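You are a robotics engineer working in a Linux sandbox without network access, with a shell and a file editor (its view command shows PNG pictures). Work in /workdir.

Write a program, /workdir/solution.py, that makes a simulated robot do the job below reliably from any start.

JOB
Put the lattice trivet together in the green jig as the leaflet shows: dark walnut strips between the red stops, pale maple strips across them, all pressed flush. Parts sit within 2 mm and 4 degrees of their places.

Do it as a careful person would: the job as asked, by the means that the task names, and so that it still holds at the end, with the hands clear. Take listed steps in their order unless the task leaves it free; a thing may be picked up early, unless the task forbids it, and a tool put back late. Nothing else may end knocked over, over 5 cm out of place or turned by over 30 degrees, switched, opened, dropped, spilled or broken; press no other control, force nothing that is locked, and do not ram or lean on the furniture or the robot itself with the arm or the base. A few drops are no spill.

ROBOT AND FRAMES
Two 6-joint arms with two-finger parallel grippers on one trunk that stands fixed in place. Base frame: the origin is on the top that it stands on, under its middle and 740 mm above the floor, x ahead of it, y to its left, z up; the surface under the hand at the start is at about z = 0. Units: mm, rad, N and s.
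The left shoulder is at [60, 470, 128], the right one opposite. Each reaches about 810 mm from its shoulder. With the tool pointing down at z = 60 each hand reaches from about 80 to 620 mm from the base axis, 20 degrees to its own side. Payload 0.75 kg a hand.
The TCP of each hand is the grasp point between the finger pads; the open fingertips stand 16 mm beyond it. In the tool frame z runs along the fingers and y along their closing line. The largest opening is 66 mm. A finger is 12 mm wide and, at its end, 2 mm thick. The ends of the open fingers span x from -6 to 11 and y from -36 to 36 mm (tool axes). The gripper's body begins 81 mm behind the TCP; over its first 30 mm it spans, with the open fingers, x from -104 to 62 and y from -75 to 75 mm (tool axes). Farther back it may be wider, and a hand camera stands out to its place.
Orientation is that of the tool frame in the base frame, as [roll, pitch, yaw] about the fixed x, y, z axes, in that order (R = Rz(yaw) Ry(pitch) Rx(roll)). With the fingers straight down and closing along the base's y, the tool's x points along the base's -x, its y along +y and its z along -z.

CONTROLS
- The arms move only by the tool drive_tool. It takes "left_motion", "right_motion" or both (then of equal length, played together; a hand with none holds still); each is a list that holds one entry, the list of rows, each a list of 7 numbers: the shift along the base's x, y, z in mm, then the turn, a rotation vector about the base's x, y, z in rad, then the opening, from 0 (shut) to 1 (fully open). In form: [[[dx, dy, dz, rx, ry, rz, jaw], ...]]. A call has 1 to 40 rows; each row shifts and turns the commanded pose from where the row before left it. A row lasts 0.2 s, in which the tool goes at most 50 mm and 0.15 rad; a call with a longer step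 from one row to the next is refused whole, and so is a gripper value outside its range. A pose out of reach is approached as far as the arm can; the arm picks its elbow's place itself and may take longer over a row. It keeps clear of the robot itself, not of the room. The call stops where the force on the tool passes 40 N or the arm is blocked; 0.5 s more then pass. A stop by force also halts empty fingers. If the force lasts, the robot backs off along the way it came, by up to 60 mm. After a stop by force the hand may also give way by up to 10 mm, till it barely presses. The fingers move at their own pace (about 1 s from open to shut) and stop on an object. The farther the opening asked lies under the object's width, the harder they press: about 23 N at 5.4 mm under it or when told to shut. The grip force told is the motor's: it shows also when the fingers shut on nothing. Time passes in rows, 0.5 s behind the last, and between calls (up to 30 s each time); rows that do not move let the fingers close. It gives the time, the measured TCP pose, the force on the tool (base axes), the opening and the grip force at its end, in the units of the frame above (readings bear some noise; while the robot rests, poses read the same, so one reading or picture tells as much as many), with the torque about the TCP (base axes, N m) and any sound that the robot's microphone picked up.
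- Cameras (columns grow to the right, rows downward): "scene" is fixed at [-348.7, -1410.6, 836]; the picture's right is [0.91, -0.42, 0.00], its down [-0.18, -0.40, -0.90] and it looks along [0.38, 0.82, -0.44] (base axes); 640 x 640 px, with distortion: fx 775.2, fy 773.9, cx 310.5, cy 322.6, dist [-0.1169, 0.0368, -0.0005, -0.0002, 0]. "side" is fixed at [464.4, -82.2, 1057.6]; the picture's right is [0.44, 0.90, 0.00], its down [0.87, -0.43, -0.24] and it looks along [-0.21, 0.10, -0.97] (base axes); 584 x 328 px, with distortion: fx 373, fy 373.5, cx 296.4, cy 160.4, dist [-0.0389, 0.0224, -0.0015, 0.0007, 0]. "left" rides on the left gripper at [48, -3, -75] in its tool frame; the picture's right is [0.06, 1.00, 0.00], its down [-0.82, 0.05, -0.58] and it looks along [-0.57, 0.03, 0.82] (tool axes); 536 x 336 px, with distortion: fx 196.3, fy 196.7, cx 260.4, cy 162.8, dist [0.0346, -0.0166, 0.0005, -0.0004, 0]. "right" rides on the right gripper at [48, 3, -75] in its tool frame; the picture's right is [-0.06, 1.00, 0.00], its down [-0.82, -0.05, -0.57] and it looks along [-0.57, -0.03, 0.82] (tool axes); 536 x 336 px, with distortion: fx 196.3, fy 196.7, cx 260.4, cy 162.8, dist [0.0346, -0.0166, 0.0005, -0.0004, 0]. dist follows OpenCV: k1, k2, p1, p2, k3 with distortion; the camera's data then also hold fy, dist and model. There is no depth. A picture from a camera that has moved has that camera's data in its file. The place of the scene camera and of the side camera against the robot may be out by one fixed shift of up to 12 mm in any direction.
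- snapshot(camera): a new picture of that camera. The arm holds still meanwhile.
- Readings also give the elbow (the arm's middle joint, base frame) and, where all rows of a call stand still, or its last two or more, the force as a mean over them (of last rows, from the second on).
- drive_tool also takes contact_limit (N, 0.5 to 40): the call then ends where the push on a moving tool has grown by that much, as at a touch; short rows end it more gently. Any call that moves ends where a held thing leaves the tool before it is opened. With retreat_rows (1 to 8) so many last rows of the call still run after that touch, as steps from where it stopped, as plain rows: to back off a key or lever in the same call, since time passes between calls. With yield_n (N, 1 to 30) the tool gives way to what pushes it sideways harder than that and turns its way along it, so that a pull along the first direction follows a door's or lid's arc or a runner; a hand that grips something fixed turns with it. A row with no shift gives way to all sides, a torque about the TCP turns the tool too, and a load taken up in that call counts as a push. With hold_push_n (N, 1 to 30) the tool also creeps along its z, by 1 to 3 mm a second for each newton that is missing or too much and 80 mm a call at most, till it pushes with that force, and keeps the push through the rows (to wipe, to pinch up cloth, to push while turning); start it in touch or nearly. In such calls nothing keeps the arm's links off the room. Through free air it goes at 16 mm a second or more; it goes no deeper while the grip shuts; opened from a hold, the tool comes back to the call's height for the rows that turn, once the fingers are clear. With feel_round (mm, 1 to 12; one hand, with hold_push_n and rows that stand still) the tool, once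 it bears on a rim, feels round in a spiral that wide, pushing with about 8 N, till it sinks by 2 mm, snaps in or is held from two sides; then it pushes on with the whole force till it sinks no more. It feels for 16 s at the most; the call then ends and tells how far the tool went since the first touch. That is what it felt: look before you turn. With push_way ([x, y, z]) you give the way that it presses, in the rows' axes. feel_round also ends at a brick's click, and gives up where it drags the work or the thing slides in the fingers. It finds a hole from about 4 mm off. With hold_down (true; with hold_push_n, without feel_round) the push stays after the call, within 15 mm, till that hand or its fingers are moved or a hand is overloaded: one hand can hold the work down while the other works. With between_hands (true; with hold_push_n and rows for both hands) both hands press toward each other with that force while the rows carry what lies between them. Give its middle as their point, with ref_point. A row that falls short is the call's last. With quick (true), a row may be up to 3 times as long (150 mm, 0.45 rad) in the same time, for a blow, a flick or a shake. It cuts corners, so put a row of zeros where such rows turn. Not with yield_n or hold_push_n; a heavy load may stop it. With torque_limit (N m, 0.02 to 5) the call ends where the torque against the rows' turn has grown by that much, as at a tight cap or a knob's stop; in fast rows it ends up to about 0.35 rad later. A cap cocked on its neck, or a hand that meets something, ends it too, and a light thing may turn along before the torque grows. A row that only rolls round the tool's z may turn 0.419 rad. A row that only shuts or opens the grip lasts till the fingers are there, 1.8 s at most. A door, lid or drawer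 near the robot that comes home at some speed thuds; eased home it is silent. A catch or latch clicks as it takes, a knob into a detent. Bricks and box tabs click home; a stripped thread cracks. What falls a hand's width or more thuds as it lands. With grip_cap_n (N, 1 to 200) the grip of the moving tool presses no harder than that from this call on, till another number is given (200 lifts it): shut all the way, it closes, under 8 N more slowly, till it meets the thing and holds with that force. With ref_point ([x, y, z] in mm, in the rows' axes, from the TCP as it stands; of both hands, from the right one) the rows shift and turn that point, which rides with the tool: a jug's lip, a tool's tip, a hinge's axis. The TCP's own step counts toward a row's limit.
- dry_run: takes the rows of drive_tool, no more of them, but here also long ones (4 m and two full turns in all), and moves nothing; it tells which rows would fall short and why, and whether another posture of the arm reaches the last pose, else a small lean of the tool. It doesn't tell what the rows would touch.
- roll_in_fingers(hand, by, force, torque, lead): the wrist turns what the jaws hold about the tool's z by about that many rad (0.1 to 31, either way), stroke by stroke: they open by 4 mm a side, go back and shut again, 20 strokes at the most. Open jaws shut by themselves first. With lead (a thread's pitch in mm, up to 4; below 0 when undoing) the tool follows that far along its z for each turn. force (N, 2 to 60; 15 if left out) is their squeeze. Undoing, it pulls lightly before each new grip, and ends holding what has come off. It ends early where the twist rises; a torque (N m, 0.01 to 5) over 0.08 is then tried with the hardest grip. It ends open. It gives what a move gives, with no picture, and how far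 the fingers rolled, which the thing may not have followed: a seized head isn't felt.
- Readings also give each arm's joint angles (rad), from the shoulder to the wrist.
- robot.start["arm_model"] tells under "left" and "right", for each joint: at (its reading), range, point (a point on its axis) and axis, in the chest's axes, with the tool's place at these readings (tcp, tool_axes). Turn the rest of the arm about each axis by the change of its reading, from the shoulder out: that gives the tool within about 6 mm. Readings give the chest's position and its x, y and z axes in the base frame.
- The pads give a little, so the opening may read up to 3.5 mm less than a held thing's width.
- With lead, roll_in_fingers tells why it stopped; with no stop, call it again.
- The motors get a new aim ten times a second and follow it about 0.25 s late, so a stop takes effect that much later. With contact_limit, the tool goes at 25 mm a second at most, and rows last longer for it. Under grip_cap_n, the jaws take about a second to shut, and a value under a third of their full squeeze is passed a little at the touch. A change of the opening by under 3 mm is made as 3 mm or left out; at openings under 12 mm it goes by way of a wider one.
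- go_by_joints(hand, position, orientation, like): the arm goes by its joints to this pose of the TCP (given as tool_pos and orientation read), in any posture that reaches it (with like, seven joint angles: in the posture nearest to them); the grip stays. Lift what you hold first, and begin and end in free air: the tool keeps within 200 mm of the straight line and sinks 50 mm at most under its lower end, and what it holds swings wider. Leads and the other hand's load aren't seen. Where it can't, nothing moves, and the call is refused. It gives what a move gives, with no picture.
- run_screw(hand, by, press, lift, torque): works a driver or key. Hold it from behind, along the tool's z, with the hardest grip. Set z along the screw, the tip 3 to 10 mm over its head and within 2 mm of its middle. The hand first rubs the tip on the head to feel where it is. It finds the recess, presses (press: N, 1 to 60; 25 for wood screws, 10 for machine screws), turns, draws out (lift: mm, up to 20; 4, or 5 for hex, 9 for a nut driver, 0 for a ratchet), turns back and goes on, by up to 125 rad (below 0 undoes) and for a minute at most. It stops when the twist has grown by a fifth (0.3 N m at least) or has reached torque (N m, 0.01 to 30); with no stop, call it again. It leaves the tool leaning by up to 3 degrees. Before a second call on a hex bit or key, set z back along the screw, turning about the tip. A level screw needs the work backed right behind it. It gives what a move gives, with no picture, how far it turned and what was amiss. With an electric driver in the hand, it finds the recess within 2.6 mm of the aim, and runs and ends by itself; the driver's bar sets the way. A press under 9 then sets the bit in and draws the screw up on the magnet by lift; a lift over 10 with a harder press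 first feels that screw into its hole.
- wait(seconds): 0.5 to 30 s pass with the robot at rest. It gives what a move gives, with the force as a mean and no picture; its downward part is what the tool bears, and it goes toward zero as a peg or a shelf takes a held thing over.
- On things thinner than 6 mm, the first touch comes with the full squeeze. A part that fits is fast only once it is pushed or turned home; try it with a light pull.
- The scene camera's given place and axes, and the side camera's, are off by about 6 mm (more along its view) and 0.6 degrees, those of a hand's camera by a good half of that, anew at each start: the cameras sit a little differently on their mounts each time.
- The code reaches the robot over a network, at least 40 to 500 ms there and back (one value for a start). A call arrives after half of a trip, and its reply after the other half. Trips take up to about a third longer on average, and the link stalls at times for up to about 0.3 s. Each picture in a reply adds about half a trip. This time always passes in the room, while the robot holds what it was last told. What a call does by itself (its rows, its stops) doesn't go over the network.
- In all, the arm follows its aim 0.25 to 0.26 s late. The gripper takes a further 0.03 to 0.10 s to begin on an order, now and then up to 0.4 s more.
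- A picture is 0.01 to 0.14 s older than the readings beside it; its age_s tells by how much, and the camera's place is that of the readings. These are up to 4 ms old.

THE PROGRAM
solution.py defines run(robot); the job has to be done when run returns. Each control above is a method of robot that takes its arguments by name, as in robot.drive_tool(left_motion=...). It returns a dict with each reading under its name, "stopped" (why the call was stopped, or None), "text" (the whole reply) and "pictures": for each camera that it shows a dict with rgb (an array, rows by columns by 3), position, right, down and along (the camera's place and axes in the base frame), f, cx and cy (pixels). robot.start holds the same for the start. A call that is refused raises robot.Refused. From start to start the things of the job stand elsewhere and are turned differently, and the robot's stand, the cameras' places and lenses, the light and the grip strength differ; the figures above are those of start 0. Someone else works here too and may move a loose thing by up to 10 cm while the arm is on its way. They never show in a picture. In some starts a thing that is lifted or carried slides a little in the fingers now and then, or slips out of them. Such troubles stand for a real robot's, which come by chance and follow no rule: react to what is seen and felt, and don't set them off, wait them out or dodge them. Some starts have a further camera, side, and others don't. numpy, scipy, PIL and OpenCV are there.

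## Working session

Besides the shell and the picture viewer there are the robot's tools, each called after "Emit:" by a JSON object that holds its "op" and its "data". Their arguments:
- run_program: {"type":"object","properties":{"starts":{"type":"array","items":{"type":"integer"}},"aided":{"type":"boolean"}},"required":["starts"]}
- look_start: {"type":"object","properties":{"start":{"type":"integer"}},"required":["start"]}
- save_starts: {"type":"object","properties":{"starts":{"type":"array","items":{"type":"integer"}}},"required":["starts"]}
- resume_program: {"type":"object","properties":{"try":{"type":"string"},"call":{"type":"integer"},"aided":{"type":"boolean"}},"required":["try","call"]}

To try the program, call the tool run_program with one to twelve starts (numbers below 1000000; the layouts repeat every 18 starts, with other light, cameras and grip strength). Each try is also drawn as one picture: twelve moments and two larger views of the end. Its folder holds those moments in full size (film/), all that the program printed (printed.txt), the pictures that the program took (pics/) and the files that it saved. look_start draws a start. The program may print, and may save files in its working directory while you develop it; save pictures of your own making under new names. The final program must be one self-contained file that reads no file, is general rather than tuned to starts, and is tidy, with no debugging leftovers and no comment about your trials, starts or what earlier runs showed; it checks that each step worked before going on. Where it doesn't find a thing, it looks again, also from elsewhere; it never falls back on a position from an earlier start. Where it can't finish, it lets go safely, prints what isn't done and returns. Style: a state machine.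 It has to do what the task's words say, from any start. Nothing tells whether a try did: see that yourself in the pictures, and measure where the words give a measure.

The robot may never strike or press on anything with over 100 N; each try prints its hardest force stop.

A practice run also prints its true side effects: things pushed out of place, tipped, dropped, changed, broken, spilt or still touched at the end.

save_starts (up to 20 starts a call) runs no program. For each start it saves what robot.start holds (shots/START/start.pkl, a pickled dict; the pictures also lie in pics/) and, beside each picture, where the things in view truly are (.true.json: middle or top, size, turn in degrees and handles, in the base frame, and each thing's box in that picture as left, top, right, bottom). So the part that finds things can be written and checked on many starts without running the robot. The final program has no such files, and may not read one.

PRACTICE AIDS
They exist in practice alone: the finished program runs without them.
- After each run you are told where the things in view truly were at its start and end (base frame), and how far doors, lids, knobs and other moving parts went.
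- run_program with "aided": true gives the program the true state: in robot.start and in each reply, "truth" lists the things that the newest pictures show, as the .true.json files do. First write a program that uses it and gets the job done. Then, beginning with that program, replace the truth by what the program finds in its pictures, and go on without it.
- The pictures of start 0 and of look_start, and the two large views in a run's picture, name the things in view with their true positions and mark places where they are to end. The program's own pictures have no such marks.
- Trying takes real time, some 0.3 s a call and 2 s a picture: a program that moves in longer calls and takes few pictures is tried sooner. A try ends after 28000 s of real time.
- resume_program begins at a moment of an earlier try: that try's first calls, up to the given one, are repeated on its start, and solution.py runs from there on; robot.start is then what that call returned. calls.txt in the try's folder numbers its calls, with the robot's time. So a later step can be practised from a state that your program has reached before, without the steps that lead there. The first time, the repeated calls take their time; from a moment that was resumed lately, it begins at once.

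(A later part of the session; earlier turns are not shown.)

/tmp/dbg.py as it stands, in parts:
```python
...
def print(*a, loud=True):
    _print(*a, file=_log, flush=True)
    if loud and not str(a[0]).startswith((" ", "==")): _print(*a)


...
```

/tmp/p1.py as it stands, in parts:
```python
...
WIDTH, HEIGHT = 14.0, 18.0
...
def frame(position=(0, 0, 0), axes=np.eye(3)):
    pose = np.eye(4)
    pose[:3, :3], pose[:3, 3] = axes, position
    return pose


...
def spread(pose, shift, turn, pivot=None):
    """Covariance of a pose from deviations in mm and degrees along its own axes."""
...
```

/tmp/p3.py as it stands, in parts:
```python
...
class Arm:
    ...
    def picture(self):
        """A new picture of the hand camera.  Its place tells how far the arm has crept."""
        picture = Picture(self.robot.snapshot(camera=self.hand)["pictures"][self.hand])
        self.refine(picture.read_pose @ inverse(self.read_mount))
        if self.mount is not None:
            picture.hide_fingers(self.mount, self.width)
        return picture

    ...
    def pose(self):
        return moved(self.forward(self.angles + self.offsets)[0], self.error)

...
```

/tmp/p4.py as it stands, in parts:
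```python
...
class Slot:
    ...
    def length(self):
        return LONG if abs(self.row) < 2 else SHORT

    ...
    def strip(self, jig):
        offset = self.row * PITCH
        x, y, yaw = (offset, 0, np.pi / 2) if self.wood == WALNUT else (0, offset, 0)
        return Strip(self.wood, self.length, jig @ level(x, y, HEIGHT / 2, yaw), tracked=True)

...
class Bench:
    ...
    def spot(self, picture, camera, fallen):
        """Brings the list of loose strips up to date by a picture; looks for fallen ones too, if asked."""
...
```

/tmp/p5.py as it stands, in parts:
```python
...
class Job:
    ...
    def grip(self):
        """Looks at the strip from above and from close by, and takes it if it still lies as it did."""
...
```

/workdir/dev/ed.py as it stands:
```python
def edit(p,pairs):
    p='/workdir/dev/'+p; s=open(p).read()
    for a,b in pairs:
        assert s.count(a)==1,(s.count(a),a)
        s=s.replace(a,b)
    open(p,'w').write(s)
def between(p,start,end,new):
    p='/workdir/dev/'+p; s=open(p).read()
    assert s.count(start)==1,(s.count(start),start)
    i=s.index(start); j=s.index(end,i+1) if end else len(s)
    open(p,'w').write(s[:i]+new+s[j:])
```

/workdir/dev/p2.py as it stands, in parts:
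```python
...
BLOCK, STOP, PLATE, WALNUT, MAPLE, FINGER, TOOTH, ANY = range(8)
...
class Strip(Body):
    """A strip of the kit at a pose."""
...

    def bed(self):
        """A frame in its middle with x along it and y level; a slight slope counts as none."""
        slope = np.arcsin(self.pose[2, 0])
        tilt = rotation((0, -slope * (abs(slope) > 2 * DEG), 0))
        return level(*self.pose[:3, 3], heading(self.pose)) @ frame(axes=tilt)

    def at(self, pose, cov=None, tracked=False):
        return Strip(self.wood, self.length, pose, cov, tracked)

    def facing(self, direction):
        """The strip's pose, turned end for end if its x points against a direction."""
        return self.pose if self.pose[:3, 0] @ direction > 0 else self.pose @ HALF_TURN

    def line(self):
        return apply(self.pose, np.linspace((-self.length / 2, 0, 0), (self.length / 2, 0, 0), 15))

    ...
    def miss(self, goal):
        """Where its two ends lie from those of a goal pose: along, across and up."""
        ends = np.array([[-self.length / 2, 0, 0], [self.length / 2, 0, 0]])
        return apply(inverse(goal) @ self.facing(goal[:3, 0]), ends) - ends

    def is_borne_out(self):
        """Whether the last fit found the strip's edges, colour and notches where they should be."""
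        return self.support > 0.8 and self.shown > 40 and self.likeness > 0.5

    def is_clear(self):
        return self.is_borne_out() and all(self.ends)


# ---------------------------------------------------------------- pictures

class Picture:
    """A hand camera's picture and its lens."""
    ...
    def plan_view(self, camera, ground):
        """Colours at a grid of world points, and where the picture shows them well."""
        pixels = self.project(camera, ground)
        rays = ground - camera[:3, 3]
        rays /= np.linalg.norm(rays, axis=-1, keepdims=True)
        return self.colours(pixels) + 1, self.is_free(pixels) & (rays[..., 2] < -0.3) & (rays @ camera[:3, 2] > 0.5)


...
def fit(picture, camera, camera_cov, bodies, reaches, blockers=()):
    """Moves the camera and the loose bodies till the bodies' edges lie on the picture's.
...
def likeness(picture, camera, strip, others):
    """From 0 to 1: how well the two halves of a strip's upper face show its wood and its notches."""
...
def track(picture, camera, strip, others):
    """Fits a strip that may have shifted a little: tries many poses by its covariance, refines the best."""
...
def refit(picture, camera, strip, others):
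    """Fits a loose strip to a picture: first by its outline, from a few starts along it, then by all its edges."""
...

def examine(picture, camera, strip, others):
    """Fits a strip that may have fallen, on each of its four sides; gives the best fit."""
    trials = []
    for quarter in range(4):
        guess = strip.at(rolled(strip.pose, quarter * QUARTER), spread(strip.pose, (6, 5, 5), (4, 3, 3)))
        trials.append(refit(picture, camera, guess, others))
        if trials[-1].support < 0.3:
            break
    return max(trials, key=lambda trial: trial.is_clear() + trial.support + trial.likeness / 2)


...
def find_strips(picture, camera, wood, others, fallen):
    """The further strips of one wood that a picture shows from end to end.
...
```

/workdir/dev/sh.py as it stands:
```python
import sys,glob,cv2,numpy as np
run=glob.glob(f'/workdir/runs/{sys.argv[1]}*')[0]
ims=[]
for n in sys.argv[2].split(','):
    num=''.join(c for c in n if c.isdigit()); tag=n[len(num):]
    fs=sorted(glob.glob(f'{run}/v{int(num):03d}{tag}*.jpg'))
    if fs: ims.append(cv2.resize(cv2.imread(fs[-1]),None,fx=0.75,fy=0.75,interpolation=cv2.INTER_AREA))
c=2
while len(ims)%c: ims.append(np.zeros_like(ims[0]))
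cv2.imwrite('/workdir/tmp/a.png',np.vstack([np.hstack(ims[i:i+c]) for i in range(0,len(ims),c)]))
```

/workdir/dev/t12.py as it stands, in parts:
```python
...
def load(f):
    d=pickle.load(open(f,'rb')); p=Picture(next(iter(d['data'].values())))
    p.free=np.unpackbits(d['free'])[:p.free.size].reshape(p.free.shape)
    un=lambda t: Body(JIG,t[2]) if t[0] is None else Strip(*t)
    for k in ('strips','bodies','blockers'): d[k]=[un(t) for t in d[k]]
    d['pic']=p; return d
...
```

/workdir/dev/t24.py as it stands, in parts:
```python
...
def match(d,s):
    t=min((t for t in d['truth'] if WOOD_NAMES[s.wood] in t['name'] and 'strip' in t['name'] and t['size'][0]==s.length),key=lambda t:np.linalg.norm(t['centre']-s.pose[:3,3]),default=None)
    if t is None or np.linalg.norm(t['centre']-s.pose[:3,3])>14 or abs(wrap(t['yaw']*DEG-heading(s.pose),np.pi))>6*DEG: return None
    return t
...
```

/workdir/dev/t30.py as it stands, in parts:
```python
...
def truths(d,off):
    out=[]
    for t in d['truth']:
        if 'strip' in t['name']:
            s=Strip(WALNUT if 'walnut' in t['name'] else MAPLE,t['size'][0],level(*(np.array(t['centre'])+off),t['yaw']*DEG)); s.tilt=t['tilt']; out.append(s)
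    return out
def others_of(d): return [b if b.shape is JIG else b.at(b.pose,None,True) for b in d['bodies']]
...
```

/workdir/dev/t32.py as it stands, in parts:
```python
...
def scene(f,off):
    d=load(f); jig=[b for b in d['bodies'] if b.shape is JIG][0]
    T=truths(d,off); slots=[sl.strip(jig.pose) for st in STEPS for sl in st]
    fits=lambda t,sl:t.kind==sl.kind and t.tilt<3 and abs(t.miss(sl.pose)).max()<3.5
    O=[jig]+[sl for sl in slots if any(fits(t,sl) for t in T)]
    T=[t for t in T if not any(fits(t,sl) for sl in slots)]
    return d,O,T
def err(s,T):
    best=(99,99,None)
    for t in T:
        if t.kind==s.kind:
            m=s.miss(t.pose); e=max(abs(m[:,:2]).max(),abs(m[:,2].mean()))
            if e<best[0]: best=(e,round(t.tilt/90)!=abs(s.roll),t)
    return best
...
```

```bash
cd /workdir/dev; diff old21/p2.py p2.py; for f in p1 p3 p4 p5; do diff old21/$f.py $f.py; done; cat t34.py; cat t32.py; cat t30.py | head -50; cat t12.py | head -30
```

```text
164,165c164
<         enough = (0.85 if self.wood == MAPLE else 0.72) - 0.1 * bool(self.roll)
<         return self.support > enough and self.shown > 40 and self.likeness > 0.3
---
>         return self.support > 0.8 and self.shown > 40 and self.likeness > 0.5
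450,452c449,451
< def bar_guesses(picture, camera, wood, z):
<     """Places where the plan view shows a bar of this wood's colour: (length, pose), best first."""
<     step, middle = 2.0, camera[:2, 3] + 200 * camera[:2, 2]
---
> def bar_guesses(picture, camera, wood, z, others):
>     """Places where the plan view shows a further bar of this wood's colour: (score, strip)."""
>     step, eye, middle = 2.0, camera[:3, 3], camera[:2, 3] + 200 * camera[:2, 2]
460c459,467
<     tone = np.where(valid, tone, np.nan).astype(np.float32)
---
>     # Where a known strip of that wood shows, there is neither a further bar nor anything to mar one's flank.
>     known = np.zeros(valid.shape, np.uint8)
>     for other in others:
>         if other.shape.kind[0] == wood:
>             rays = apply(other.pose, box_corners(*np.outer((other.length + 2, WIDTH + 2, HEIGHT + 2), (-0.5, 0.5)))) - eye
>             cells = (eye + rays * (ground[0, 0, 2] - eye[2]) / rays[:, 2:] - ground[0, 0])[:, :2] / step
>             cv2.fillConvexPoly(known, cv2.convexHull(np.rint(cells).astype(np.int32)), 1)
>     tone = np.where(valid, tone, np.nan)
>     tone = np.dstack([np.where(known, np.nan, tone), np.where(known, -9, tone)]).astype(np.float32)
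465,468c472,475
<         turned = cv2.warpAffine(tone, cv2.getRotationMatrix2D((centre, centre), yaw, 1), (size, size),
<                                 borderValue=np.nan)
<         core = np.minimum(np.roll(turned, 1, 0), np.roll(turned, -1, 0))
<         ridge = core - np.maximum(np.roll(turned, flank, 0), np.roll(turned, -flank, 0))
---
>         core, sides = cv2.split(cv2.warpAffine(tone, cv2.getRotationMatrix2D((centre, centre), yaw, 1), (size, size),
>                                                borderValue=(np.nan, np.nan)))
>         ridge = (np.minimum(np.roll(core, 1, 0), np.roll(core, -1, 0))
>                  - np.maximum(np.roll(sides, flank, 0), np.roll(sides, -flank, 0)))
477,478c484,485
<                 guesses.append((score[row, col], length, pose))
<     return [guess[1:] for guess in sorted(guesses, key=lambda guess: -guess[0])]
---
>                 guesses.append((score[row, col], Strip(wood, length, pose)))
>     return guesses
508,534d514
< def at_rest(strip, others):
<     """A strip's bed, let down from above till it lies on the bench or on other things."""
<     ground, slopes = level(*strip.pose[:2, 3], 0, heading(strip.pose)), np.linspace(-0.3, 0.3, 61)
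<     x, z = np.linspace(-0.49, 0.49, 28) * strip.length, np.arange(1.5, 48, 3)
<     points = apply(ground, list(itertools.product(x, (-4, 4), z)))
<     covered = np.any([crosses_boxes(apply(ground, (0, 0, 1e5)), points, other, 0, False) for other in others], axis=0)
<     heights = 3 * covered.reshape(len(x), 2, -1).sum(2).max(1)
<     middles = (heights - slopes[:, None] * x).max(1)
<     best = (middles + abs(slopes)).argmin()
<     return ground @ frame((0, 0, middles[best] + HEIGHT / 2), rotation((0, -np.arctan(slopes[best]), 0)))
< 
< 
< def refit(picture, camera, strip, others):
<     """Fits a loose strip to a picture, from the best of a few starts along its length."""
<     near = picture.focal[0] / np.linalg.norm(strip.pose[:3, 3] - camera[:3, 3])
<     doubt = np.sqrt(strip.pose[:3, 0] @ strip.cov[:3, :3] @ strip.pose[:3, 0])
<     trials = []
<     for shift in (0, -doubt, doubt, -2 * doubt, 2 * doubt):
<         trial = strip.at(strip.pose @ frame((shift, 0, 0)), strip.cov)
<         fit(picture, camera, None, [trial], (3 + 4 * near, 3 + 2 * near, 3, 2.5), others)
<         trial.likeness = likeness(picture, camera, trial, others)
<         trials.append(trial)
<         if trial.support < 0.4 or trial.is_clear():
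<             break
<     return max(trials, key=lambda trial: trial.is_borne_out() + trial.support + 0.2 * sum(trial.ends))
< 
< 
559a540,562
> def refit(picture, camera, strip, others):
>     """Fits a loose strip to a picture: first by its outline, from a few starts along it, then by all its edges."""
>     ray = strip.pose[:3, 3] - camera[:3, 3]
>     near = picture.focal[0] / np.linalg.norm(ray)
>     doubt = np.sqrt(strip.pose[:3, 0] @ strip.cov[:3, :3] @ strip.pose[:3, 0])
>     trials = []
>     for shift in (0, -doubt, doubt, -2 * doubt, 2 * doubt):
>         trial = strip.at(strip.pose @ frame((shift, 0, 0)), strip.cov)
>         fit(picture, camera, None, [trial], (3 + 4 * near, 3 + 2 * near, 3, 2.5), others)
>         trials.append(trial)
>         if trial.support < 0.4 or all(trial.ends):
>             break
>     best = max(trials, key=lambda trial: trial.support + 0.2 * sum(trial.ends))
>     if best.support < 0.45 or likeness(picture, camera, best, others) < 0.15:
>         return best
>     axes = np.kron(np.eye(2), best.pose[:3, :3])
>     cov = strip.cov + axes @ np.diag([25.0, 0, 0, 0, 0, 0]) @ axes.T
>     outline, best = best, track(picture, camera, best.at(best.pose, cov), others)
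>     best.likeness = likeness(picture, camera, best, others)
>     best.outline = outline  #DBG
>     return best
> 
> 
564c567
<         guess = strip.at(rolled(strip.pose, quarter * QUARTER), spread(strip.pose, (6, 5, 3.5), (4, 2.5, 3)))
---
>         guess = strip.at(rolled(strip.pose, quarter * QUARTER), spread(strip.pose, (6, 5, 5), (4, 3, 3)))
566c569
<         if trials[-1].support < 0.3 or trials[-1].is_clear() and trials[-1].likeness > 0.7:
---
>         if trials[-1].support < 0.3:
568c571
<     return max(trials, key=lambda trial: trial.is_clear() + trial.support + trial.likeness)
---
>     return max(trials, key=lambda trial: trial.is_clear() + trial.support + trial.likeness / 2)
573,575c576,577
<     alike = [other for other in others if isinstance(other, Strip) and other.wood == strip.wood]
<     hits = [crosses_boxes(camera[:3, 3], strip.line(), other, 2, True) for other in alike]
<     return any(hit.mean() > 0.3 for hit in hits) or np.mean(np.any(hits, axis=0)) > 0.7
---
>     alike = [other for other in others if other.shape.kind[0] == strip.wood]
>     return any(crosses_boxes(camera[:3, 3], strip.line(), other, 2, True).mean() > 0.5 for other in alike)
581c583
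<     They stand on the bench or, if they may have fallen, lie on any side and on any of the others.
---
>     They stand on the bench or, if they may have fallen, lie on any side and on other things.
583,589c585,592
<     found = []
<     for z in HEIGHT / 2 + np.array([0, 15, 30] if fallen else [0]):
<         tried, failures = [], 0
<         for length, pose in bar_guesses(picture, camera, wood, z):
<             guess, known = Strip(wood, length, pose), [*others, *found]
<             if any(other.length == length and other.distance(guess.line()).max() < 14 for other in tried):
<                 continue
---
>     levels = HEIGHT / 2 + np.array([0, 15, 30] if fallen else [0])
>     guesses = [guess for z in levels for guess in bar_guesses(picture, camera, wood, z, others)]
>     found, tried = [], []
>     for _, guess in sorted(guesses, key=lambda guess: -guess[0]):
>         known = [*others, *found]
>         if any(other.kind == guess.kind and abs(other.miss(guess.pose)).max() < 14 for other in tried):
>             continue
>         if not coincides(camera, guess, known):
591,597c594,596
<             if coincides(camera, guess, known) or abs((bed := at_rest(guess, known))[2, 3] - z) > 9:
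<                 continue
<             if fallen:
<                 strip = examine(picture, camera, guess.at(bed), known)
<             else:
<                 strip = refit(picture, camera, guess.at(pose, spread(pose, (6, 5, 2.5), (0.5, 0.8, 3))), known)
<             if strip.is_clear() and abs(strip.miss(at_rest(strip, known))[:, 2]).max() < 11:
---
>             guess.cov = spread(guess.pose, (6, 5, 2.5), (0.5, 0.8, 3))
>             strip = (examine if fallen else refit)(picture, camera, guess, known)
>             if strip.is_clear():
599c598
<             elif (failures := failures + 1) > 7:
---
>             elif len(tried) > len(found) + 6 + 3 * len(levels):
__name__='x'; exec(open('/workdir/dev/t32.py').read())
def one(f):
    d=load(f); s=d['strips'][0]
    others=others_of(d)+d['blockers']
    t=match(d,s)
    if t is None or round(t['tilt']/90)!=abs(s.roll): return None
    fallen=s.roll or s.pose[2,3]>13
    cov=spread(s.bed(),(2.5,2.5,4 if fallen else 2.5),(5,3,2) if fallen else (0.5,0.8,2))
    g=refit(d['pic'],d['camera'],s.at(s.pose if fallen else s.bed(),cov),others)
    o=getattr(g,'outline',g)
    loc=lambda p:(p.pose[:3,3]-t['centre'])
    return dict(f=f[14:],wood=s.wood,roll=s.roll,sup=g.support,like=g.likeness,shown=g.shown,ends=g.ends,oends=o.ends,e=loc(g),eo=loc(o),d=gap(g.pose,o.pose),osup=o.support,pitch=(np.degrees(np.arcsin(g.pose[2,0])),np.degrees(np.arcsin(o.pose[2,0]))))
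__name__='__main__'
import multiprocessing as mp
one.__module__='__main__'; sys.modules['__main__'].one=one
fs=sorted(glob.glob('/workdir/runs/01[459]*/d*grip.pkl')+glob.glob('/workdir/runs/02*/d*grip.pkl'))
with mp.Pool(2) as p: R=[r for r in p.map(one,fs,4) if r]
pickle.dump(R,open('/workdir/tmp/G.pkl','wb'))
np.set_printoptions(precision=2)
for w in (3,4):
  for rolled_ in (0,1):
    S=[r for r in R if r['wood']==w and bool(r['roll'])==rolled_]
    if not S: continue
    print(w,rolled_,len(S),'sup',np.percentile([r['sup'] for r in S],[0,2,10,50]),'like',np.percentile([r['like'] for r in S],[0,2,10,50]),'ends',np.mean([all(r['ends']) for r in S]).round(2),np.mean([all(r['oends']) for r in S]).round(2),
      'z',np.mean([r['e'][2] for r in S]).round(2),np.std([r['e'][2] for r in S]).round(2),'zo',np.mean([r['eo'][2] for r in S]).round(2),np.std([r['eo'][2] for r in S]).round(2),'pitch sd',np.std([r['pitch'] for r in S],0))
for r in R:
    if r['sup']<0.82 or r['like']<0.55 or abs(r['d'][:3]).max()>3: print(r['f'],r['wood'],r['roll'],round(r['sup'],2),round(r['osup'],2),round(r['like'],2),r['e'].round(1),r['eo'].round(1))
__name__='x'; exec(open('/workdir/dev/t30.py').read())
def scene(f,off):
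    d=load(f); jig=[b for b in d['bodies'] if b.shape is JIG][0]
    T=truths(d,off); slots=[sl.strip(jig.pose) for st in STEPS for sl in st]
    fits=lambda t,sl:t.kind==sl.kind and t.tilt<3 and abs(t.miss(sl.pose)).max()<3.5
    O=[jig]+[sl for sl in slots if any(fits(t,sl) for t in T)]
    T=[t for t in T if not any(fits(t,sl) for sl in slots)]
    return d,O,T
def err(s,T):
    best=(99,99,None)
    for t in T:
        if t.kind==s.kind:
            m=s.miss(t.pose); e=max(abs(m[:,:2]).max(),abs(m[:,2].mean()))
            if e<best[0]: best=(e,round(t.tilt/90)!=abs(s.roll),t)
    return best
def one(c):
    f,off=c; d,O,T=scene(f,off); P,C=d['pic'],d['camera']; rows=[]
    for wood in {t.wood for t in T if t.tilt>3 or t.pose[2,3]>12}:
      for z in (9,24,39):
        tried=[]
        for length,pose in bar_guesses(P,C,wood,z,O):
            g=Strip(wood,length,pose)
            if any(o.length==length and o.distance(g.line()).max()<14 for o in tried): continue
            tried.append(g)
            if len(tried)>10: break
            for q in range(4):
                a=refit(P,C,g.at(rolled(pose,q*QUARTER),spread(pose,(6,5,4),(4,3,3))),O)
                if a.support<0.3: break
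                if a.support<0.45 or a.likeness<0.3: continue
                b=track(P,C,a.at(a.pose,spread(a.pose,(7,1.5,3),(3,2,1))),O); b.likeness=likeness(P,C,b,O)
                rows.append(dict(f=f,z=z,rank=len(tried),a=(a.kind,a.pose,a.support,a.shown,a.likeness,a.ends),b=(b.kind,b.pose,b.support,b.shown,b.likeness,b.ends),ea=err(a,T)[:2],eb=err(b,T)[:2],off=off))
    return rows
if sys.argv[1:]==['b']:
    __name__='__main__'
    import multiprocessing as mp
    one.__module__='__main__'; sys.modules['__main__'].one=one
    with mp.Pool(2) as p: R=sum(p.map(one,pickle.load(open('/workdir/dev/fallen_cases.pkl','rb')),1),[])
    pickle.dump(R,open('/workdir/tmp/R.pkl','wb')); print(len(R))
__name__='x'; exec(open('/workdir/dev/t24.py').read())
def truths(d,off):
    out=[]
    for t in d['truth']:
        if 'strip' in t['name']:
            s=Strip(WALNUT if 'walnut' in t['name'] else MAPLE,t['size'][0],level(*(np.array(t['centre'])+off),t['yaw']*DEG)); s.tilt=t['tilt']; out.append(s)
    return out
def others_of(d): return [b if b.shape is JIG else b.at(b.pose,None,True) for b in d['bodies']]
if sys.argv[1:]==['a']:
  ims=[]
  for n in (58,59,60,61,122):
    d=load(f'/workdir/runs/021_start39/d{n:03d}spot.pkl'); P,C=d['pic'],d['camera']
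    T=[s for s in truths(d,(-1.7,-5.3,0)) if abs(s.pose[0,3]-385)<5][0]
    O=[b for b in others_of(d) if b.shape is JIG or abs(b.pose[0,3]-411)<3]
    G=bar_guesses(P,C,WALNUT,24,O)
    print(n,[(i,l,round(T.distance(Strip(WALNUT,l,p).line()).max())) for i,(l,p) in enumerate(G) if T.distance(Strip(WALNUT,l,p).line()).max()<15][:4], 'coinc',coincides(C,T,O))
    for q in range(4):
        g=refit(P,C,T.at(rolled(T.pose,q*QUARTER),spread(T.pose,(6,5,3.5),(4,2.5,3))),O)
        print('   ',q,round(g.support,2),g.shown,round(g.likeness,2),g.ends,g.pose[:3,3]-T.pose[:3,3])
        if q==1 : ims.append(draw(P,C,[g],2,O)[100:,250:850])
  sheet(ims[:3],3,'/workdir/tmp/a.png')
exec(open('/workdir/dev/util.py').read().replace("os.path.dirname(os.path.abspath(__file__))","'/workdir/dev'"))
import glob
def load(f):
    d=pickle.load(open(f,'rb')); p=Picture(next(iter(d['data'].values())))
    p.free=np.unpackbits(d['free'])[:p.free.size].reshape(p.free.shape)
    un=lambda t: Body(JIG,t[2]) if t[0] is None else Strip(*t)
    for k in ('strips','bodies','blockers'): d[k]=[un(t) for t in d[k]]
    d['pic']=p; return d
if __name__=='__main__':
  ims=[]
  for run,ns in (('013_start20',(46,50,51,55,56,86,88)),('013_start29',(49,50,51,56,57,89,90))):
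    for n in ns:
        d=load(glob.glob(f'/workdir/runs/{run}/d{n:03d}*.pkl')[0]); s=d['strips'][0]
        rel=inverse(d['camera'])@s.pose
        t=min((t for t in d['truth'] if 'maple' in t['name']),key=lambda t:np.linalg.norm(t['centre']-s.pose[:3,3]))
        c=np.mean([t['centre'] for t in d['truth'] if 'long walnut' in t['name']],0)
        out=[]
        for tracked in (False,True):
            B=[b if b.shape is JIG else b.at(b.pose,None,tracked) for b in d['bodies']]
            cam,cov=fit(d['pic'],d['camera'],spread(d['tool'],2.5,0.7),B,(7,5,3,2.5),d['blockers'])
            p=(cam@rel)[:3,3]-B[0].pose[:3,3]-(0,0,9)
            print(run,n,tracked,p,'truth',t['centre']-c,'sd',np.sqrt(np.diag(cov))[:3],[(b.shown,round(b.support,2)) for b in B])
            if n in (55,56) and run[-1]=='0': ims.append(draw(d['pic'],cam,B,2,d['blockers']))
  sheet(ims[:2],2,'/workdir/tmp/a.png')
```

```bash
cd /workdir/dev; cat t33.py; cat t31.py; cat t23.py; cat t20.py | head -40; cat ed.py
```

```text
__name__='x'; exec(open('/workdir/dev/t32.py').read())
R=pickle.load(open('/workdir/tmp/R.pkl','rb'))
ok=lambda r:r['b'][2]>0.85 and r['b'][4]>0.7 and r['b'][3]>60 and all(r['b'][5])
S=[r for r in R if ok(r)]
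good=[r for r in S if r['eb'][0]<8 and not r['eb'][1]]; bad=[r for r in S if r not in good] if 0 else [r for r in S if not(r['eb'][0]<8 and not r['eb'][1])]
print(len(good),len(bad),len({r['f'] for r in good}))
seen=[];ims=[]
for r in sorted(bad,key=lambda r:-r['b'][2]):
    k=(r['f'],tuple(r['b'][1][:2,3].round(-1)))
    if k in seen: continue
    seen.append(k)
    print(r['f'][14:],r['b'][0],r['b'][1][:3,3].round(),np.round(r['b'][2:5],2),r['a'][5],round(r['eb'][0]),r['eb'][1])
    if len(ims)<12:
        d,O,T=scene(r['f'],r['off']); s=Strip(*r['b'][0],r['b'][1],None,True)
        im=draw(d['pic'],d['camera'],[s],2,O); c=(np.array([536,336])-d['pic'].project(d['camera'],s.pose[:3,3]))*2
        ims.append(cv2.getRectSubPix(np.ascontiguousarray(im),(380,380),tuple(map(float,c))))
sheet(ims,4,'/workdir/tmp/a.png')
__name__='x'; exec(open('/workdir/dev/t30.py').read())
# collect pictures with fallen or stray strips
cases=[]
for run in sorted(glob.glob('/workdir/runs/01[5-9]*')+glob.glob('/workdir/runs/02*')):
    fs=sorted(glob.glob(run+'/d*slot*.pkl'))[:6]; offs=[]
    for f in fs:
        d=load(f); t=match(d,d['strips'][0]) if d['truth'] else None
        if t: offs.append(d['strips'][0].pose[:3,3]-t['centre'])
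    if not offs: continue
    off=np.median(offs,0)*[1,1,0]; last=None; k=0
    for f in sorted(glob.glob(run+'/d*spot.pkl')):
        d=pickle.load(open(f,'rb')); n=int(f.split('/d')[-1][:3])
        if n<16: continue
        jig=[b for b in d['bodies'] if b[0] is None][0][2]
        T=truths(d,off); slots=[sl.strip(jig) for st in STEPS for sl in st]
        seated=[sl for sl in slots if any(t.kind==sl.kind and t.tilt<3 and abs(t.miss(sl.pose)).max()<3.5 for t in T)]
        stray=[t for t in T if not any(t.kind==sl.kind and t.tilt<3 and abs(t.miss(sl.pose)).max()<3.5 for sl in slots) and (t.tilt>3 or t.pose[2,3]>12)]
        if not stray: continue
        key=tuple(sorted(tuple(t.pose[:3,3].round(-1)) for t in stray))
        k=k+1 if key==last else 0; last=key
        if k<7: cases.append((f,off))
print(len(cases)); import collections; print(collections.Counter(f.split('/')[3] for f,_ in cases))
pickle.dump(cases,open('/workdir/dev/fallen_cases.pkl','wb'))
__name__='x'; exec(open('/workdir/dev/t20.py').read())
for s in range(18):
    job,strips=world(s); b=job.bench; b.loose=strips; out=[]; t=time.time()
    job.choose=lambda moves: (setattr(job,'move',min(moves,key=lambda m:m.cost)) or True) if moves else False
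    for k in range(16):
        st=job.plan()
        if st is not State.GRIP: break
        m=job.move; b.loose.remove(m.strip); out.append(f'{m.arm.hand[0]}{m.cost:.0f}'+('' if m.slot else '*'))
        if m.slot: b.filled.append(m.slot)
        else: b.loose.append(m.strip.at(m.goal))
    print(s,st.name,len(strips),' '.join(out),round(time.time()-t,1))
exec(open('/workdir/dev/util.py').read().replace("os.path.dirname(os.path.abspath(__file__))","'/workdir/dev'"))
import json,glob
class R: pass
def world(s):
    r=R(); r.start=pickle.load(open(f'/workdir/shots/{s}/start.pkl','rb'))
    job=Job(r)
    for arm in job.arms:
        pic=Picture(r.start['pictures'][arm.hand]); arm.mount=find_mount(pic,arm.read_mount,arm.width); pic.hide_fingers(arm.mount,arm.width); arm.pic=pic
        job.bench.sight_jig(arm,pic)
    ts={}
    for f in glob.glob(f'/workdir/shots/{s}/pics/*.true.json'):
        d=json.load(open(f)); d=d if isinstance(d,list) else d.get('things',d)
        for t in d:
            if 'strip' in t['name']: ts[tuple(t['centre'])]=Strip(WALNUT if 'walnut' in t['name'] else MAPLE, LONG if 'long' in t['name'] else SHORT, level(*t['centre'],t['yaw']*DEG))
    return job,list(ts.values())
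if __name__=='__main__':
    out={}
    for s in range(18):
        job,strips=world(s); out[s]=job.bench.jig
        print(s,job.bench.jig[:2,3].round(),round(heading(job.bench.jig)/DEG,1),[ (str(sl)[:7]+str(sl)[-2:],round(min([c+effort(a,g@fingers_at(frame((-al,0,-1)),le),job.bench.jig) for a in job.arms for al,le,c in GRIPS[sl.length][:4] for g in (sl.strip(job.bench.jig).pose,sl.strip(job.bench.jig).pose@HALF_TURN)]),1)) for st in STEPS for sl in st if sl.row in (2,1,-2)])
    pickle.dump(out,open('/workdir/tmp/jigs.pkl','wb'))
def edit(p,pairs):
    p='/workdir/dev/'+p; s=open(p).read()
    for a,b in pairs:
        assert s.count(a)==1,(s.count(a),a)
        s=s.replace(a,b)
    open(p,'w').write(s)
def between(p,start,end,new):
    p='/workdir/dev/'+p; s=open(p).read()
    assert s.count(start)==1,(s.count(start),start)
    i=s.index(start); j=s.index(end,i+1) if end else len(s)
    open(p,'w').write(s[:i]+new+s[j:])
```

```bash
cd /workdir/dev; export OMP_NUM_THREADS=1; cat > /tmp/e.py <<'EOF'
exec(open('/workdir/dev/ed.py').read())
edit('p2.py',[('''        return self.support > 0.8 and self.shown > 40 and self.likeness > 0.5
''','''        enough = 0.8 if self.tracked else (0.85 if self.wood == MAPLE else 0.72) - 0.1 * bool(self.roll)
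        return self.support > enough and self.shown > 40 and self.likeness > (0.55 if self.tracked else 0.3)
'''),
('''    def bed(self):
''','''    def is_fallen(self):
        """Whether it lies on its side or its back, or on other things."""
        return bool(self.roll) or self.pose[2, 3] > HEIGHT / 2 + 5

    def bed(self):
''')])
between('p2.py','def refit(','def examine(','''def refit(picture, camera, strip, others):
    """Fits a loose strip's outline to a picture, from the best of a few starts along its length.

    The outline of a fallen walnut strip tells too little, so then its other edges are fitted too.
    """
    near = picture.focal[0] / np.linalg.norm(strip.pose[:3, 3] - camera[:3, 3])
    doubt = np.sqrt(strip.pose[:3, 0] @ strip.cov[:3, :3] @ strip.pose[:3, 0])
    trials = []
    for shift in (0, -doubt, doubt, -2 * doubt, 2 * doubt):
        trial = strip.at(strip.pose @ frame((shift, 0, 0)), strip.cov)
        fit(picture, camera, None, [trial], (3 + 4 * near, 3 + 2 * near, 3, 2.5), others)
        trial.likeness = likeness(picture, camera, trial, others)
        trials.append(trial)
        if trial.support < 0.4 or trial.is_clear() and trial.likeness > 0.7:
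            break
    best = max(trials, key=Strip.merit)
    if strip.wood == WALNUT and best.is_fallen() and best.support > 0.45 and best.likeness > 0.15:
        best = track(picture, camera, best.at(best.pose, strip.cov + spread(best.pose, (5, 0, 0), 0)), others)
        best.likeness = likeness(picture, camera, best, others)
    return best


''')
edit('p2.py',[('''    return max(trials, key=lambda trial: trial.is_clear() + trial.support + trial.likeness / 2)''','''    return max(trials, key=Strip.merit)'''),
('''        return self.is_borne_out() and all(self.ends)
''','''        return self.is_borne_out() and all(self.ends)

    def merit(self):
        """Rates the last fit, to choose among several."""
        return self.is_borne_out() + self.support + self.likeness / 2 + 0.2 * sum(self.ends)
''')])
EOF
python /tmp/e.py
cat > t35.py <<'EOF'
__name__='x'; exec(open('/workdir/dev/t32.py').read().split("if sys.argv[1:]==['b']")[0])
def two(c):
    f,off=c; d,O,T=scene(f,off); P,C=d['pic'],d['camera']; rows=[]; t0=time.time()
    F=[t for t in T if t.tilt>3 or t.pose[2,3]>12]
    K=[t for t in T if t not in F]
    for wood in {t.wood for t in F}:
        for s in find_strips(P,C,wood,O+K,True):
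            e=err(s,T); rows.append((s.kind,s.pose[:3,3].round(),s.roll,round(s.support,2),round(s.likeness,2),round(e[0],1),e[1],round(np.linalg.norm(s.pose[:3,3]-C[:3,3]))))
    vis=[bool(P.plan_view(C,t.line()[None])[1].all()) for t in F]
    return f,rows,vis,[(t.wood,round(t.tilt),t.pose[:3,3].round()) for t in F],time.time()-t0
__name__='__main__'
import multiprocessing as mp
two.__module__='__main__'; sys.modules['__main__'].two=two
with mp.Pool(2) as p: R=p.map(two,pickle.load(open('/workdir/dev/fallen_cases.pkl','rb')),1)
pickle.dump(R,open('/workdir/tmp/R2.pkl','wb'))
last=None
for f,rows,vis,F,t in R:
    key=(f.split('/')[3],str(F))
    if key!=last: print('\n',key[0],' '.join(f'w{a} t{b} {c}' for a,b,c in F),end=' : '); last=key
    print(f.split('/')[-1][1:4]+('v' if any(vis) else '-')+''.join('+' if r[5]<8 and not r[6] else f'!({r[5]:.0f}{"r" if r[6] else ""},{r[3]},{r[4]})' for r in rows),end=' ')
print('\ntime',np.mean([r[4] for r in R]),np.max([r[4] for r in R]))
EOF
time python t35.py
```

```text
 015_start20 w3 t8 [148. -35.  21.] w3 t93 [236. -14.  36.] w3 t2 [92. 26. 32.] w4 t11 [121. -76.  28.] w4 t8 [ 64. -53.  23.] : 107v!(39,1.0,0.95) 109v++ 111v++ 
 015_start20 w3 t2 [194. -66.  25.] w3 t90 [258. -20.  23.] w3 t140 [110.  63.  18.] w4 t21 [158. -93.  30.] w4 t1 [ 76. -11.  28.] : 130v+ 131v+!(99r,0.91,0.92) 132v+ 134v 135v++!(99r,0.99,0.91)!(99r,0.94,0.87) 136v+ 137v!(12,0.91,0.96) 
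 015_start20 w3 t2 [198. -73.  25.] w3 t90 [258. -20.  23.] w3 t90 [113.  74.  15.] w3 t90 [  25. -100.    7.] w4 t5 [ 71. -21.  33.] w4 t5 [69.  5. 17.] : 154v!(12,0.94,0.99) 159- 160v!(17,1.0,0.96) 161- 162v!(99r,0.82,0.79)!(99r,0.87,0.93) 163-!(99r,0.87,0.72)!(99r,0.83,0.34)+ 164v 
 015_start39 w3 t89 [ 374. -127.   23.] w3 t90 [ 299. -112.   23.] : 045v!(15r,0.8,0.3) 046v++ 048v++ 051v!(8,0.94,0.99)+ 054v 
 015_start39 w3 t89 [ 374. -127.   23.] w3 t90 [ 300. -111.   23.] : 058v+ 061v+ 
 021_start23 w4 t0 [377. -57.  39.] : 048v+ 
 021_start39 w3 t90 [ 386. -132.   23.] w3 t87 [ 287. -114.   34.] w3 t0 [ 263. -123.   21.] : 058v+ 059v+ 060v+ 061v+ 062v 063- 064v!(16,0.96,0.98) 
 021_start39 w3 t90 [ 386. -132.   23.] w3 t90 [225.  -8.   7.] w3 t0 [ 263. -123.   21.] : 084v 085v+ 090v+ 091- 092v+ 093v++ 094v!(14,0.94,0.98) 
 021_start39 w3 t90 [ 386. -132.   23.] w3 t90 [225.  -8.   7.] : 121- 122v+ 123- 124- 125- 126- 127v!(17,0.96,0.98) 
 021_start39 w3 t90 [ 386. -132.   23.] : 149- 151- 153- 154- 158- 
time 8.661030414057713 16.66969347000122
real	3m42.220s
user	7m3.426s
sys	0m9.899s
```

```bash
cd /workdir/dev; export OMP_NUM_THREADS=1; cat > t36.py <<'EOF'
__name__='x'; exec(open('/workdir/dev/t32.py').read().split("if sys.argv[1:]==['b']")[0])
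def two(f):
    d=load(f); P,C=d['pic'],d['camera']; T=truths(d,(0,0,0)); O=others_of(d)+d['blockers']; t0=time.time()
    S=[s for wood in (WALNUT,MAPLE) for s in find_strips(P,C,wood,O,False)]
    return f,len(d['strips']),[round(err(s,T)[0]) for s in S],time.time()-t0
__name__='__main__'
import multiprocessing as mp
two.__module__='__main__'; sys.modules['__main__'].two=two
fs=[f for f in sorted(glob.glob('/workdir/runs/01[4-9]*/d0*spot.pkl')+glob.glob('/workdir/runs/02*/d0*spot.pkl')) if int(f.split('/d')[-1][:3])<16]
with mp.Pool(2) as p: R=p.map(two,fs,1)
for f,n,e,t in R: print(f[14:-8],n,e,end=' | ')
print(np.mean([r[3] for r in R]))
EOF
time python t36.py
```

```text
014_start20/d005 3 [3, 4, 3] | 014_start20/d006 0 [] | 014_start20/d011 0 [2, 3, 2] | 014_start20/d012 0 [1] | 014_start29/d005 2 [4, 4] | 014_start29/d006 3 [5, 5] | 014_start29/d011 0 [6, 5, 5, 4] | 014_start29/d012 0 [5] | 014_start36/d005 4 [6, 6, 5, 5] | 014_start36/d006 2 [] | 014_start36/d011 0 [4, 3, 3, 4] | 014_start36/d012 0 [3] | 014_start37/d005 4 [2, 3, 2, 2] | 014_start37/d006 3 [3] | 014_start37/d011 0 [4, 3, 4, 3] | 014_start37/d012 0 [3, 5] | 014_start39/d005 3 [5, 4, 5] | 014_start39/d006 1 [] | 014_start39/d011 0 [6, 7, 5, 5] | 014_start39/d012 0 [4] | 014_start41/d005 4 [8, 7, 8, 6] | 014_start41/d006 3 [8] | 014_start41/d011 0 [7, 8, 8, 8] | 014_start41/d012 0 [8] | 015_start20/d009 3 [3, 3, 2] | 015_start20/d010 5 [2, 3, 2, 2] | 015_start20/d011 3 [] | 015_start20/d012 2 [] | 015_start20/d013 1 [] | 015_start20/d014 1 [3] | 015_start36/d009 2 [4, 4] | 015_start36/d010 5 [5, 3, 4] | 015_start36/d011 3 [] | 015_start36/d012 4 [3, 3, 3, 4] | 015_start36/d013 3 [3, 8] | 015_start37/d009 1 [3] | 015_start37/d010 3 [3, 2, 4] | 015_start37/d011 2 [] | 015_start37/d012 5 [4, 4, 3, 4,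 3] | 015_start37/d013 2 [6] | 015_start37/d014 2 [] | 015_start39/d009 3 [6, 5, 5] | 015_start39/d010 4 [6] | 015_start39/d011 1 [4] | 015_start39/d012 2 [5, 5] | 015_start39/d013 4 [7, 5, 5] | 016_start36/d009 3 [4, 21, 3] | 016_start36/d010 5 [4, 4] | 016_start36/d011 3 [] | 016_start36/d012 4 [3, 3, 3, 3] | 016_start36/d013 2 [3] | 016_start41/d009 3 [8, 9, 7] | 016_start41/d010 5 [8, 7] | 016_start41/d011 2 [] | 016_start41/d012 4 [8, 8, 9, 8] | 016_start41/d013 2 [8] | 017_start41/d009 3 [8, 9, 7] | 017_start41/d010 5 [8, 7] | 017_start41/d011 2 [] | 017_start41/d012 4 [8, 8, 9, 8] | 017_start41/d013 2 [7] | 018_start20/d009 3 [2, 3, 2] | 018_start20/d010 5 [2, 2, 2, 2] | 018_start20/d011 3 [] | 018_start20/d012 2 [] | 018_start20/d013 1 [] | 018_start20/d014 1 [3] | 018_start41/d009 3 [8, 8, 7] | 018_start41/d010 4 [8, 7] | 018_start41/d011 2 [] | 018_start41/d012 4 [8, 8, 9, 8] | 018_start41/d013 2 [8] | 019_start20/d009 3 [3, 4, 3] | 019_start20/d010 5 [1, 2, 2, 2] | 019_start20/d011 4 [] | 019_start20/d012 3 [] | 019_start20/d013 1 [] | 019_start20/d014 1 [3] | 019_start41/d009 3 [8, 8, 7] | 019_start41/d010 4 [7, 6] | 019_start41/d011 2 [] | 019_start41/d012 4 [8, 8, 9, 8] | 019_start41/d013 2 [7] | 020_start22/d009 4 [3, 2, 2, 2] | 020_start22/d010 2 [4] | 020_start22/d011 2 [] | 020_start22/d012 1 [2] | 020_start22/d013 3 [2, 3] | 020_start22/d014 5 [1, 1] | 020_start37/d009 1 [3] | 020_start37/d010 4 [3, 2, 3] | 020_start37/d011 2 [] | 020_start37/d012 5 [4, 4, 3, 4, 2] | 020_start37/d013 2 [] | 020_start37/d014 2 [] | 020_start37/d015 3 [] | 020_start41/d009 3 [8, 9, 7] | 020_start41/d010 4 [8, 6] | 020_start41/d011 2 [] | 020_start41/d012 4 [8, 8, 9, 8] | 020_start41/d013 2 [7] | 021_start20/d009 3 [3, 3, 2] | 021_start20/d010 3 [2, 3, 2] | 021_start20/d011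 2 [3, 2] | 021_start20/d012 0 [] | 021_start20/d013 0 [] | 021_start20/d014 1 [3] | 021_start20/d015 1 [3] | 021_start21/d009 3 [4, 3, 4] | 021_start21/d010 1 [4] | 021_start21/d011 1 [4] | 021_start21/d012 2 [5, 4] | 021_start21/d013 3 [4, 4, 4] | 021_start23/d009 3 [9, 8, 8] | 021_start23/d010 2 [8, 8] | 021_start23/d011 0 [] | 021_start23/d012 4 [9, 8, 9, 9] | 021_start23/d013 1 [9] | 021_start39/d009 3 [6, 5, 5] | 021_start39/d010 1 [6] | 021_start39/d011 1 [5] | 021_start39/d012 2 [5, 6] | 021_start39/d013 3 [7, 5, 5] | 1.9961584292776215
real	2m4.861s
user	4m1.590s
sys	0m0.578s
```

```bash
cd /workdir; python - <<'EOF'
import re,glob,numpy as np
for run in sorted(glob.glob('runs/019*')+glob.glob('runs/02*')):
    z=[];lk=[];en=[]
    for l in open(run+'/log.txt'):
        m=re.match(r'\s+grip (\w+) [\d.]+ \[(.*?)\] \S+ sup (\S+) (\d+) roll 0 like (\S+) \[(\d), (\d)\]',l)
        if m: z.append(float(m[2].split()[2])); lk.append(float(m[5])); en.append(int(m[6])+int(m[7]))
    if z: print(run,len(z),np.sort(z)[[0,1,2,len(z)//2,-3,-2,-1]],np.sort(lk)[:5],np.bincount(en))
EOF
grep -n "grip" runs/021_start39/log.txt | sed -n 1,60p | cut -c1-200 | tail -30
```

```text
runs/021_start20 22 [ 5.2  5.5  6.3  8.2  9.9 10.2 10.3] [0.77 0.81 0.82 0.82 0.83] [ 0  1 21]
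runs/021_start21 31 [ 6.1  6.3  6.5  8.   9.9 10.2 10.3] [0.   0.73 0.74 0.78 0.81] [ 1  1 29]
runs/021_start23 27 [ 6.6  6.6  6.9  8.  38.7 38.7 39.2] [0.73 0.78 0.78 0.79 0.84] [ 0  0 27]
runs/021_start39 32 [ 3.   4.5  5.   8.  21.2 23.1 29.2] [0.2  0.32 0.5  0.55 0.6 ] [ 0  4 28]
238:       grip walnut 124.0 [134.1  -4.7   8.2] 89.3 sup 1.0 126 roll 0 like 0.84 [1, 1] truth 124.0 [135.0, 0.0, 9.0] -90.0 tilt 0 [0.0, 18.0]
239:   grip [134.1  -4.7   8.2] [ -0.6  -0.3 -23.1  -0.6   0.3   0. ]
334:       grip walnut 208.0 [304.8 -79.7  48. ] 47.2 sup 0.14 126 roll 2 like 0.18 [0, 0] truth 208.0 [288.0, -108.0, 34.0] -133.0 tilt 87 [14.0, 53.0]
385:       grip walnut 208.0 [ 287.4 -111.5   35.4] 47.2 sup 0.72 152 roll 1 like 0.94 [1, 1] truth 208.0 [288.0, -108.0, 34.0] -133.0 tilt 87 [14.0, 53.0]
386:   grip [ 287.4 -111.5   35.4] [ 11.5  15.1 -78.3  -2.6   2.5   4.1]
388:       grip walnut 208.0 [ 286.7 -112.1   34.7] 47.3 sup 0.72 147 roll 1 like 0.88 [1, 1] truth 208.0 [288.0, -108.0, 34.0] -133.0 tilt 87 [14.0, 53.0]
389:   grip [ 286.7 -112.1   34.7] [ -1.8  -1.4 -25.7  -1.1   1.3   0. ]
586:       grip walnut 124.0 [ 261.5 -124.    29.2] 72.9 sup 0.89 105 roll 0 like 0.71 [1, 0] truth 124.0 [264.0, -117.0, 21.0] -107.0 tilt 0 [12.0, 30.0]
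587:   grip [ 261.5 -124.    29.2] [ 10.6  31.  -74.3  -2.6   0.3   2.5]
589:       grip walnut 124.0 [ 262.2 -122.7   23.1] 72.8 sup 0.94 104 roll 0 like 0.97 [1, 0] truth 124.0 [264.0, -117.0, 21.0] -107.0 tilt 0 [12.0, 30.0]
590:   grip [ 262.2 -122.7   23.1] [  0.1   5.2 -28.8  -5.9   1.9  -0.2]
592:       grip walnut 124.0 [ 262.3 -122.3   21.2] 72.9 sup 1.0 100 roll 0 like 0.96 [1, 0] truth 124.0 [264.0, -117.0, 21.0] -107.0 tilt 0 [12.0, 30.0]
593:   grip [ 262.3 -122.3   21.2] [ -1.3   2.7 -25.5   0.1  -0.1   0.1]
602:       grip walnut 124.0 [ 341.6 -267.6   16.8] -18.9 sup 0.15 123 roll -2 like 0.67 [0, 0] truth 208.0 [387.0, -126.0, 23.0] 84.0 tilt 90 [16.0, 31.0]
737:       grip walnut 208.0 [224.5  -6.9   8.3] 84.7 sup 0.84 208 roll 1 like 0.98 [1, 1] truth 208.0 [226.0, -2.0, 7.0] -95.0 tilt 90 [0.0, 14.0]
738:   grip [224.5  -6.9   8.3] [ -0.6  18.9 -76.7  -0.4  -0.6   0.2]
740:       grip walnut 208.0 [225.   -6.6   6.4] 84.7 sup 0.79 220 roll 1 like 0.97 [1, 1] truth 208.0 [226.0, -2.0, 7.0] -95.0 tilt 90 [0.0, 14.0]
741:   grip [225.   -6.6   6.4] [ -0.4   1.4 -25.8   0.   -0.1   0.1]
760:       grip walnut 208.0 [204.8 -61.4  15.6] -90.0 sup 0.59 207 roll 1 like 0.91 [1, 0] truth 208.0 [204.0, -57.0, 9.0] -90.0 tilt 0 [0.0, 18.0]
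773:       grip walnut 208.0 [205.6 -61.    4.5] 89.7 sup 0.75 188 roll 0 like 0.2 [1, 1] truth 208.0 [204.0, -57.0, 9.0] -90.0 tilt 0 [0.0, 18.0]
791:       grip walnut 208.0 [205.5 -68.2   5. ] 89.8 sup 0.72 191 roll 0 like 0.55 [0, 1] truth 208.0 [204.0, -57.0, 9.0] -90.0 tilt 0 [0.0, 18.0]
792:   grip [205.5 -68.2   5. ] [  0.6  17.1 -77.7   0.1  -0.8  -0.3]
794:       grip walnut 208.0 [202.5 -62.3   8. ] 90.0 sup 0.9 198 roll 0 like 0.77 [1, 1] truth 208.0 [204.0, -57.0, 9.0] -90.0 tilt 0 [0.0, 18.0]
795:   grip [202.5 -62.3   8. ] [ -4.6   5.9 -22.    0.2   0.1  -0.2]
797:       grip walnut 208.0 [202.4 -62.4   8.4] 89.9 sup 0.91 198 roll 0 like 0.75 [1, 1] truth 208.0 [204.0, -57.0, 9.0] -90.0 tilt 0 [0.0, 18.0]
798:   grip [202.4 -62.4   8.4] [ -2.1   0.9 -24.4   0.2   0.2  -0.3]
820:       grip walnut 208.0 [205.1 -57.3   6.1] 89.2 sup 0.84 187 roll 0 like 0.32 [1, 1] truth 208.0 [205.0, -66.0, 9.0] -91.0 tilt 0 [0.0, 18.0]
821:   grip [205.1 -57.3   6.1] [ -0.6  30.7 -84.7  -0.4   0.2   0.1]
823:       grip walnut 208.0 [203.6 -59.7   5.3] 89.1 sup 0.84 198 roll 0 like 0.6 [1, 1] truth 208.0 [205.0, -66.0, 9.0] -91.0 tilt 0 [0.0, 18.0]
824:   grip [203.6 -59.7   5.3] [ -4.6  -5.4 -26.5   1.1   0.   -0.1]
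```

```bash
cd /workdir/dev; export OMP_NUM_THREADS=1; cat > t37.py <<'EOF'
__name__='x'; exec(open('/workdir/dev/t32.py').read().split("if sys.argv[1:]==['b']")[0])
fs=sorted(glob.glob('/workdir/runs/021_start39/d*grip.pkl'))[-9:]
for f in fs:
    d=load(f); s=d['strips'][0]; O=others_of(d)+d['blockers']; T=truths(d,(-1.7,-5.3,0))
    t=min(T,key=lambda t:np.linalg.norm(t.pose[:3,3]-s.pose[:3,3])); out=[]
    if t.tilt>3: continue
    for dx in (-12,-6,0,6,12):
        p=t.facing(s.pose[:3,0])@frame((dx,2,0))
        g=refit(d['pic'],d['camera'],t.at(p,spread(p,(5,5,2.5),(0.5,0.8,2))),O)
        m=g.miss(t.pose).mean(0); out.append(f'{m[0]:.0f},{m[2]:.0f} s{g.support:.2f} l{g.likeness:.2f} e{sum(g.ends)}')
    print(f[-12:],' | '.join(out))
EOF
python t37.py; cd ..; python dev/sh.py 021_start39 $(ls runs/021_start39/v*grip.jpg | tail -6 | head -4 | sed 's/.*v0*\([0-9]*\)grip.jpg/\1/' | paste -sd,)
```

```text
d160grip.pkl -1,-1 s0.90 l0.86 e2 | -1,-1 s0.90 l0.84 e2 | -1,-1 s0.90 l0.85 e2 | -1,-1 s0.90 l0.83 e2 | -1,-1 s0.90 l0.83 e2
d161grip.pkl 0,0 s0.86 l0.71 e1 | -0,0 s0.87 l0.72 e1 | -12,-6 s0.90 l0.71 e2 | -12,-6 s0.91 l0.71 e2 | -12,-6 s0.90 l0.71 e2
d162grip.pkl -1,-0 s0.91 l0.72 e2 | -1,-0 s0.91 l0.73 e2 | -1,-0 s0.91 l0.73 e2 | -1,-0 s0.91 l0.72 e2 | -1,-0 s0.91 l0.73 e2
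d176grip.pkl -1,-0 s0.97 l0.82 e2 | -1,-0 s0.97 l0.83 e2 | -1,-0 s0.97 l0.83 e2 | -1,-0 s0.97 l0.82 e2 | -1,-0 s0.97 l0.82 e2
d177grip.pkl -1,-2 s0.97 l0.76 e2 | -1,-2 s0.97 l0.76 e2 | -1,-2 s0.97 l0.76 e2 | -1,-2 s0.97 l0.76 e2 | -1,-2 s0.97 l0.76 e2
d180grip.pkl -1,-2 s0.96 l0.87 e2 | -1,-2 s0.96 l0.87 e2 | -1,-2 s0.96 l0.87 e2 | -1,-2 s0.96 l0.87 e2 | -1,-2 s0.96 l0.87 e2
d181grip.pkl -1,-1 s0.97 l0.70 e2 | -1,-1 s0.96 l0.70 e2 | -1,-1 s0.97 l0.70 e2 | -1,-1 s0.97 l0.70 e2 | -1,-1 s0.97 l0.70 e2
d184grip.pkl -0,-1 s0.98 l0.87 e2 | -1,-1 s1.00 l0.88 e2 | -1,-1 s1.00 l0.87 e2 | -1,-1 s1.00 l0.86 e2 | -1,-1 s1.00 l0.86 e2
d185grip.pkl -1,-1 s0.98 l0.78 e2 | -1,-1 s0.98 l0.78 e2 | -1,-1 s0.98 l0.78 e2 | -1,-1 s0.98 l0.83 e2 | -1,-1 s0.98 l0.78 e2
```

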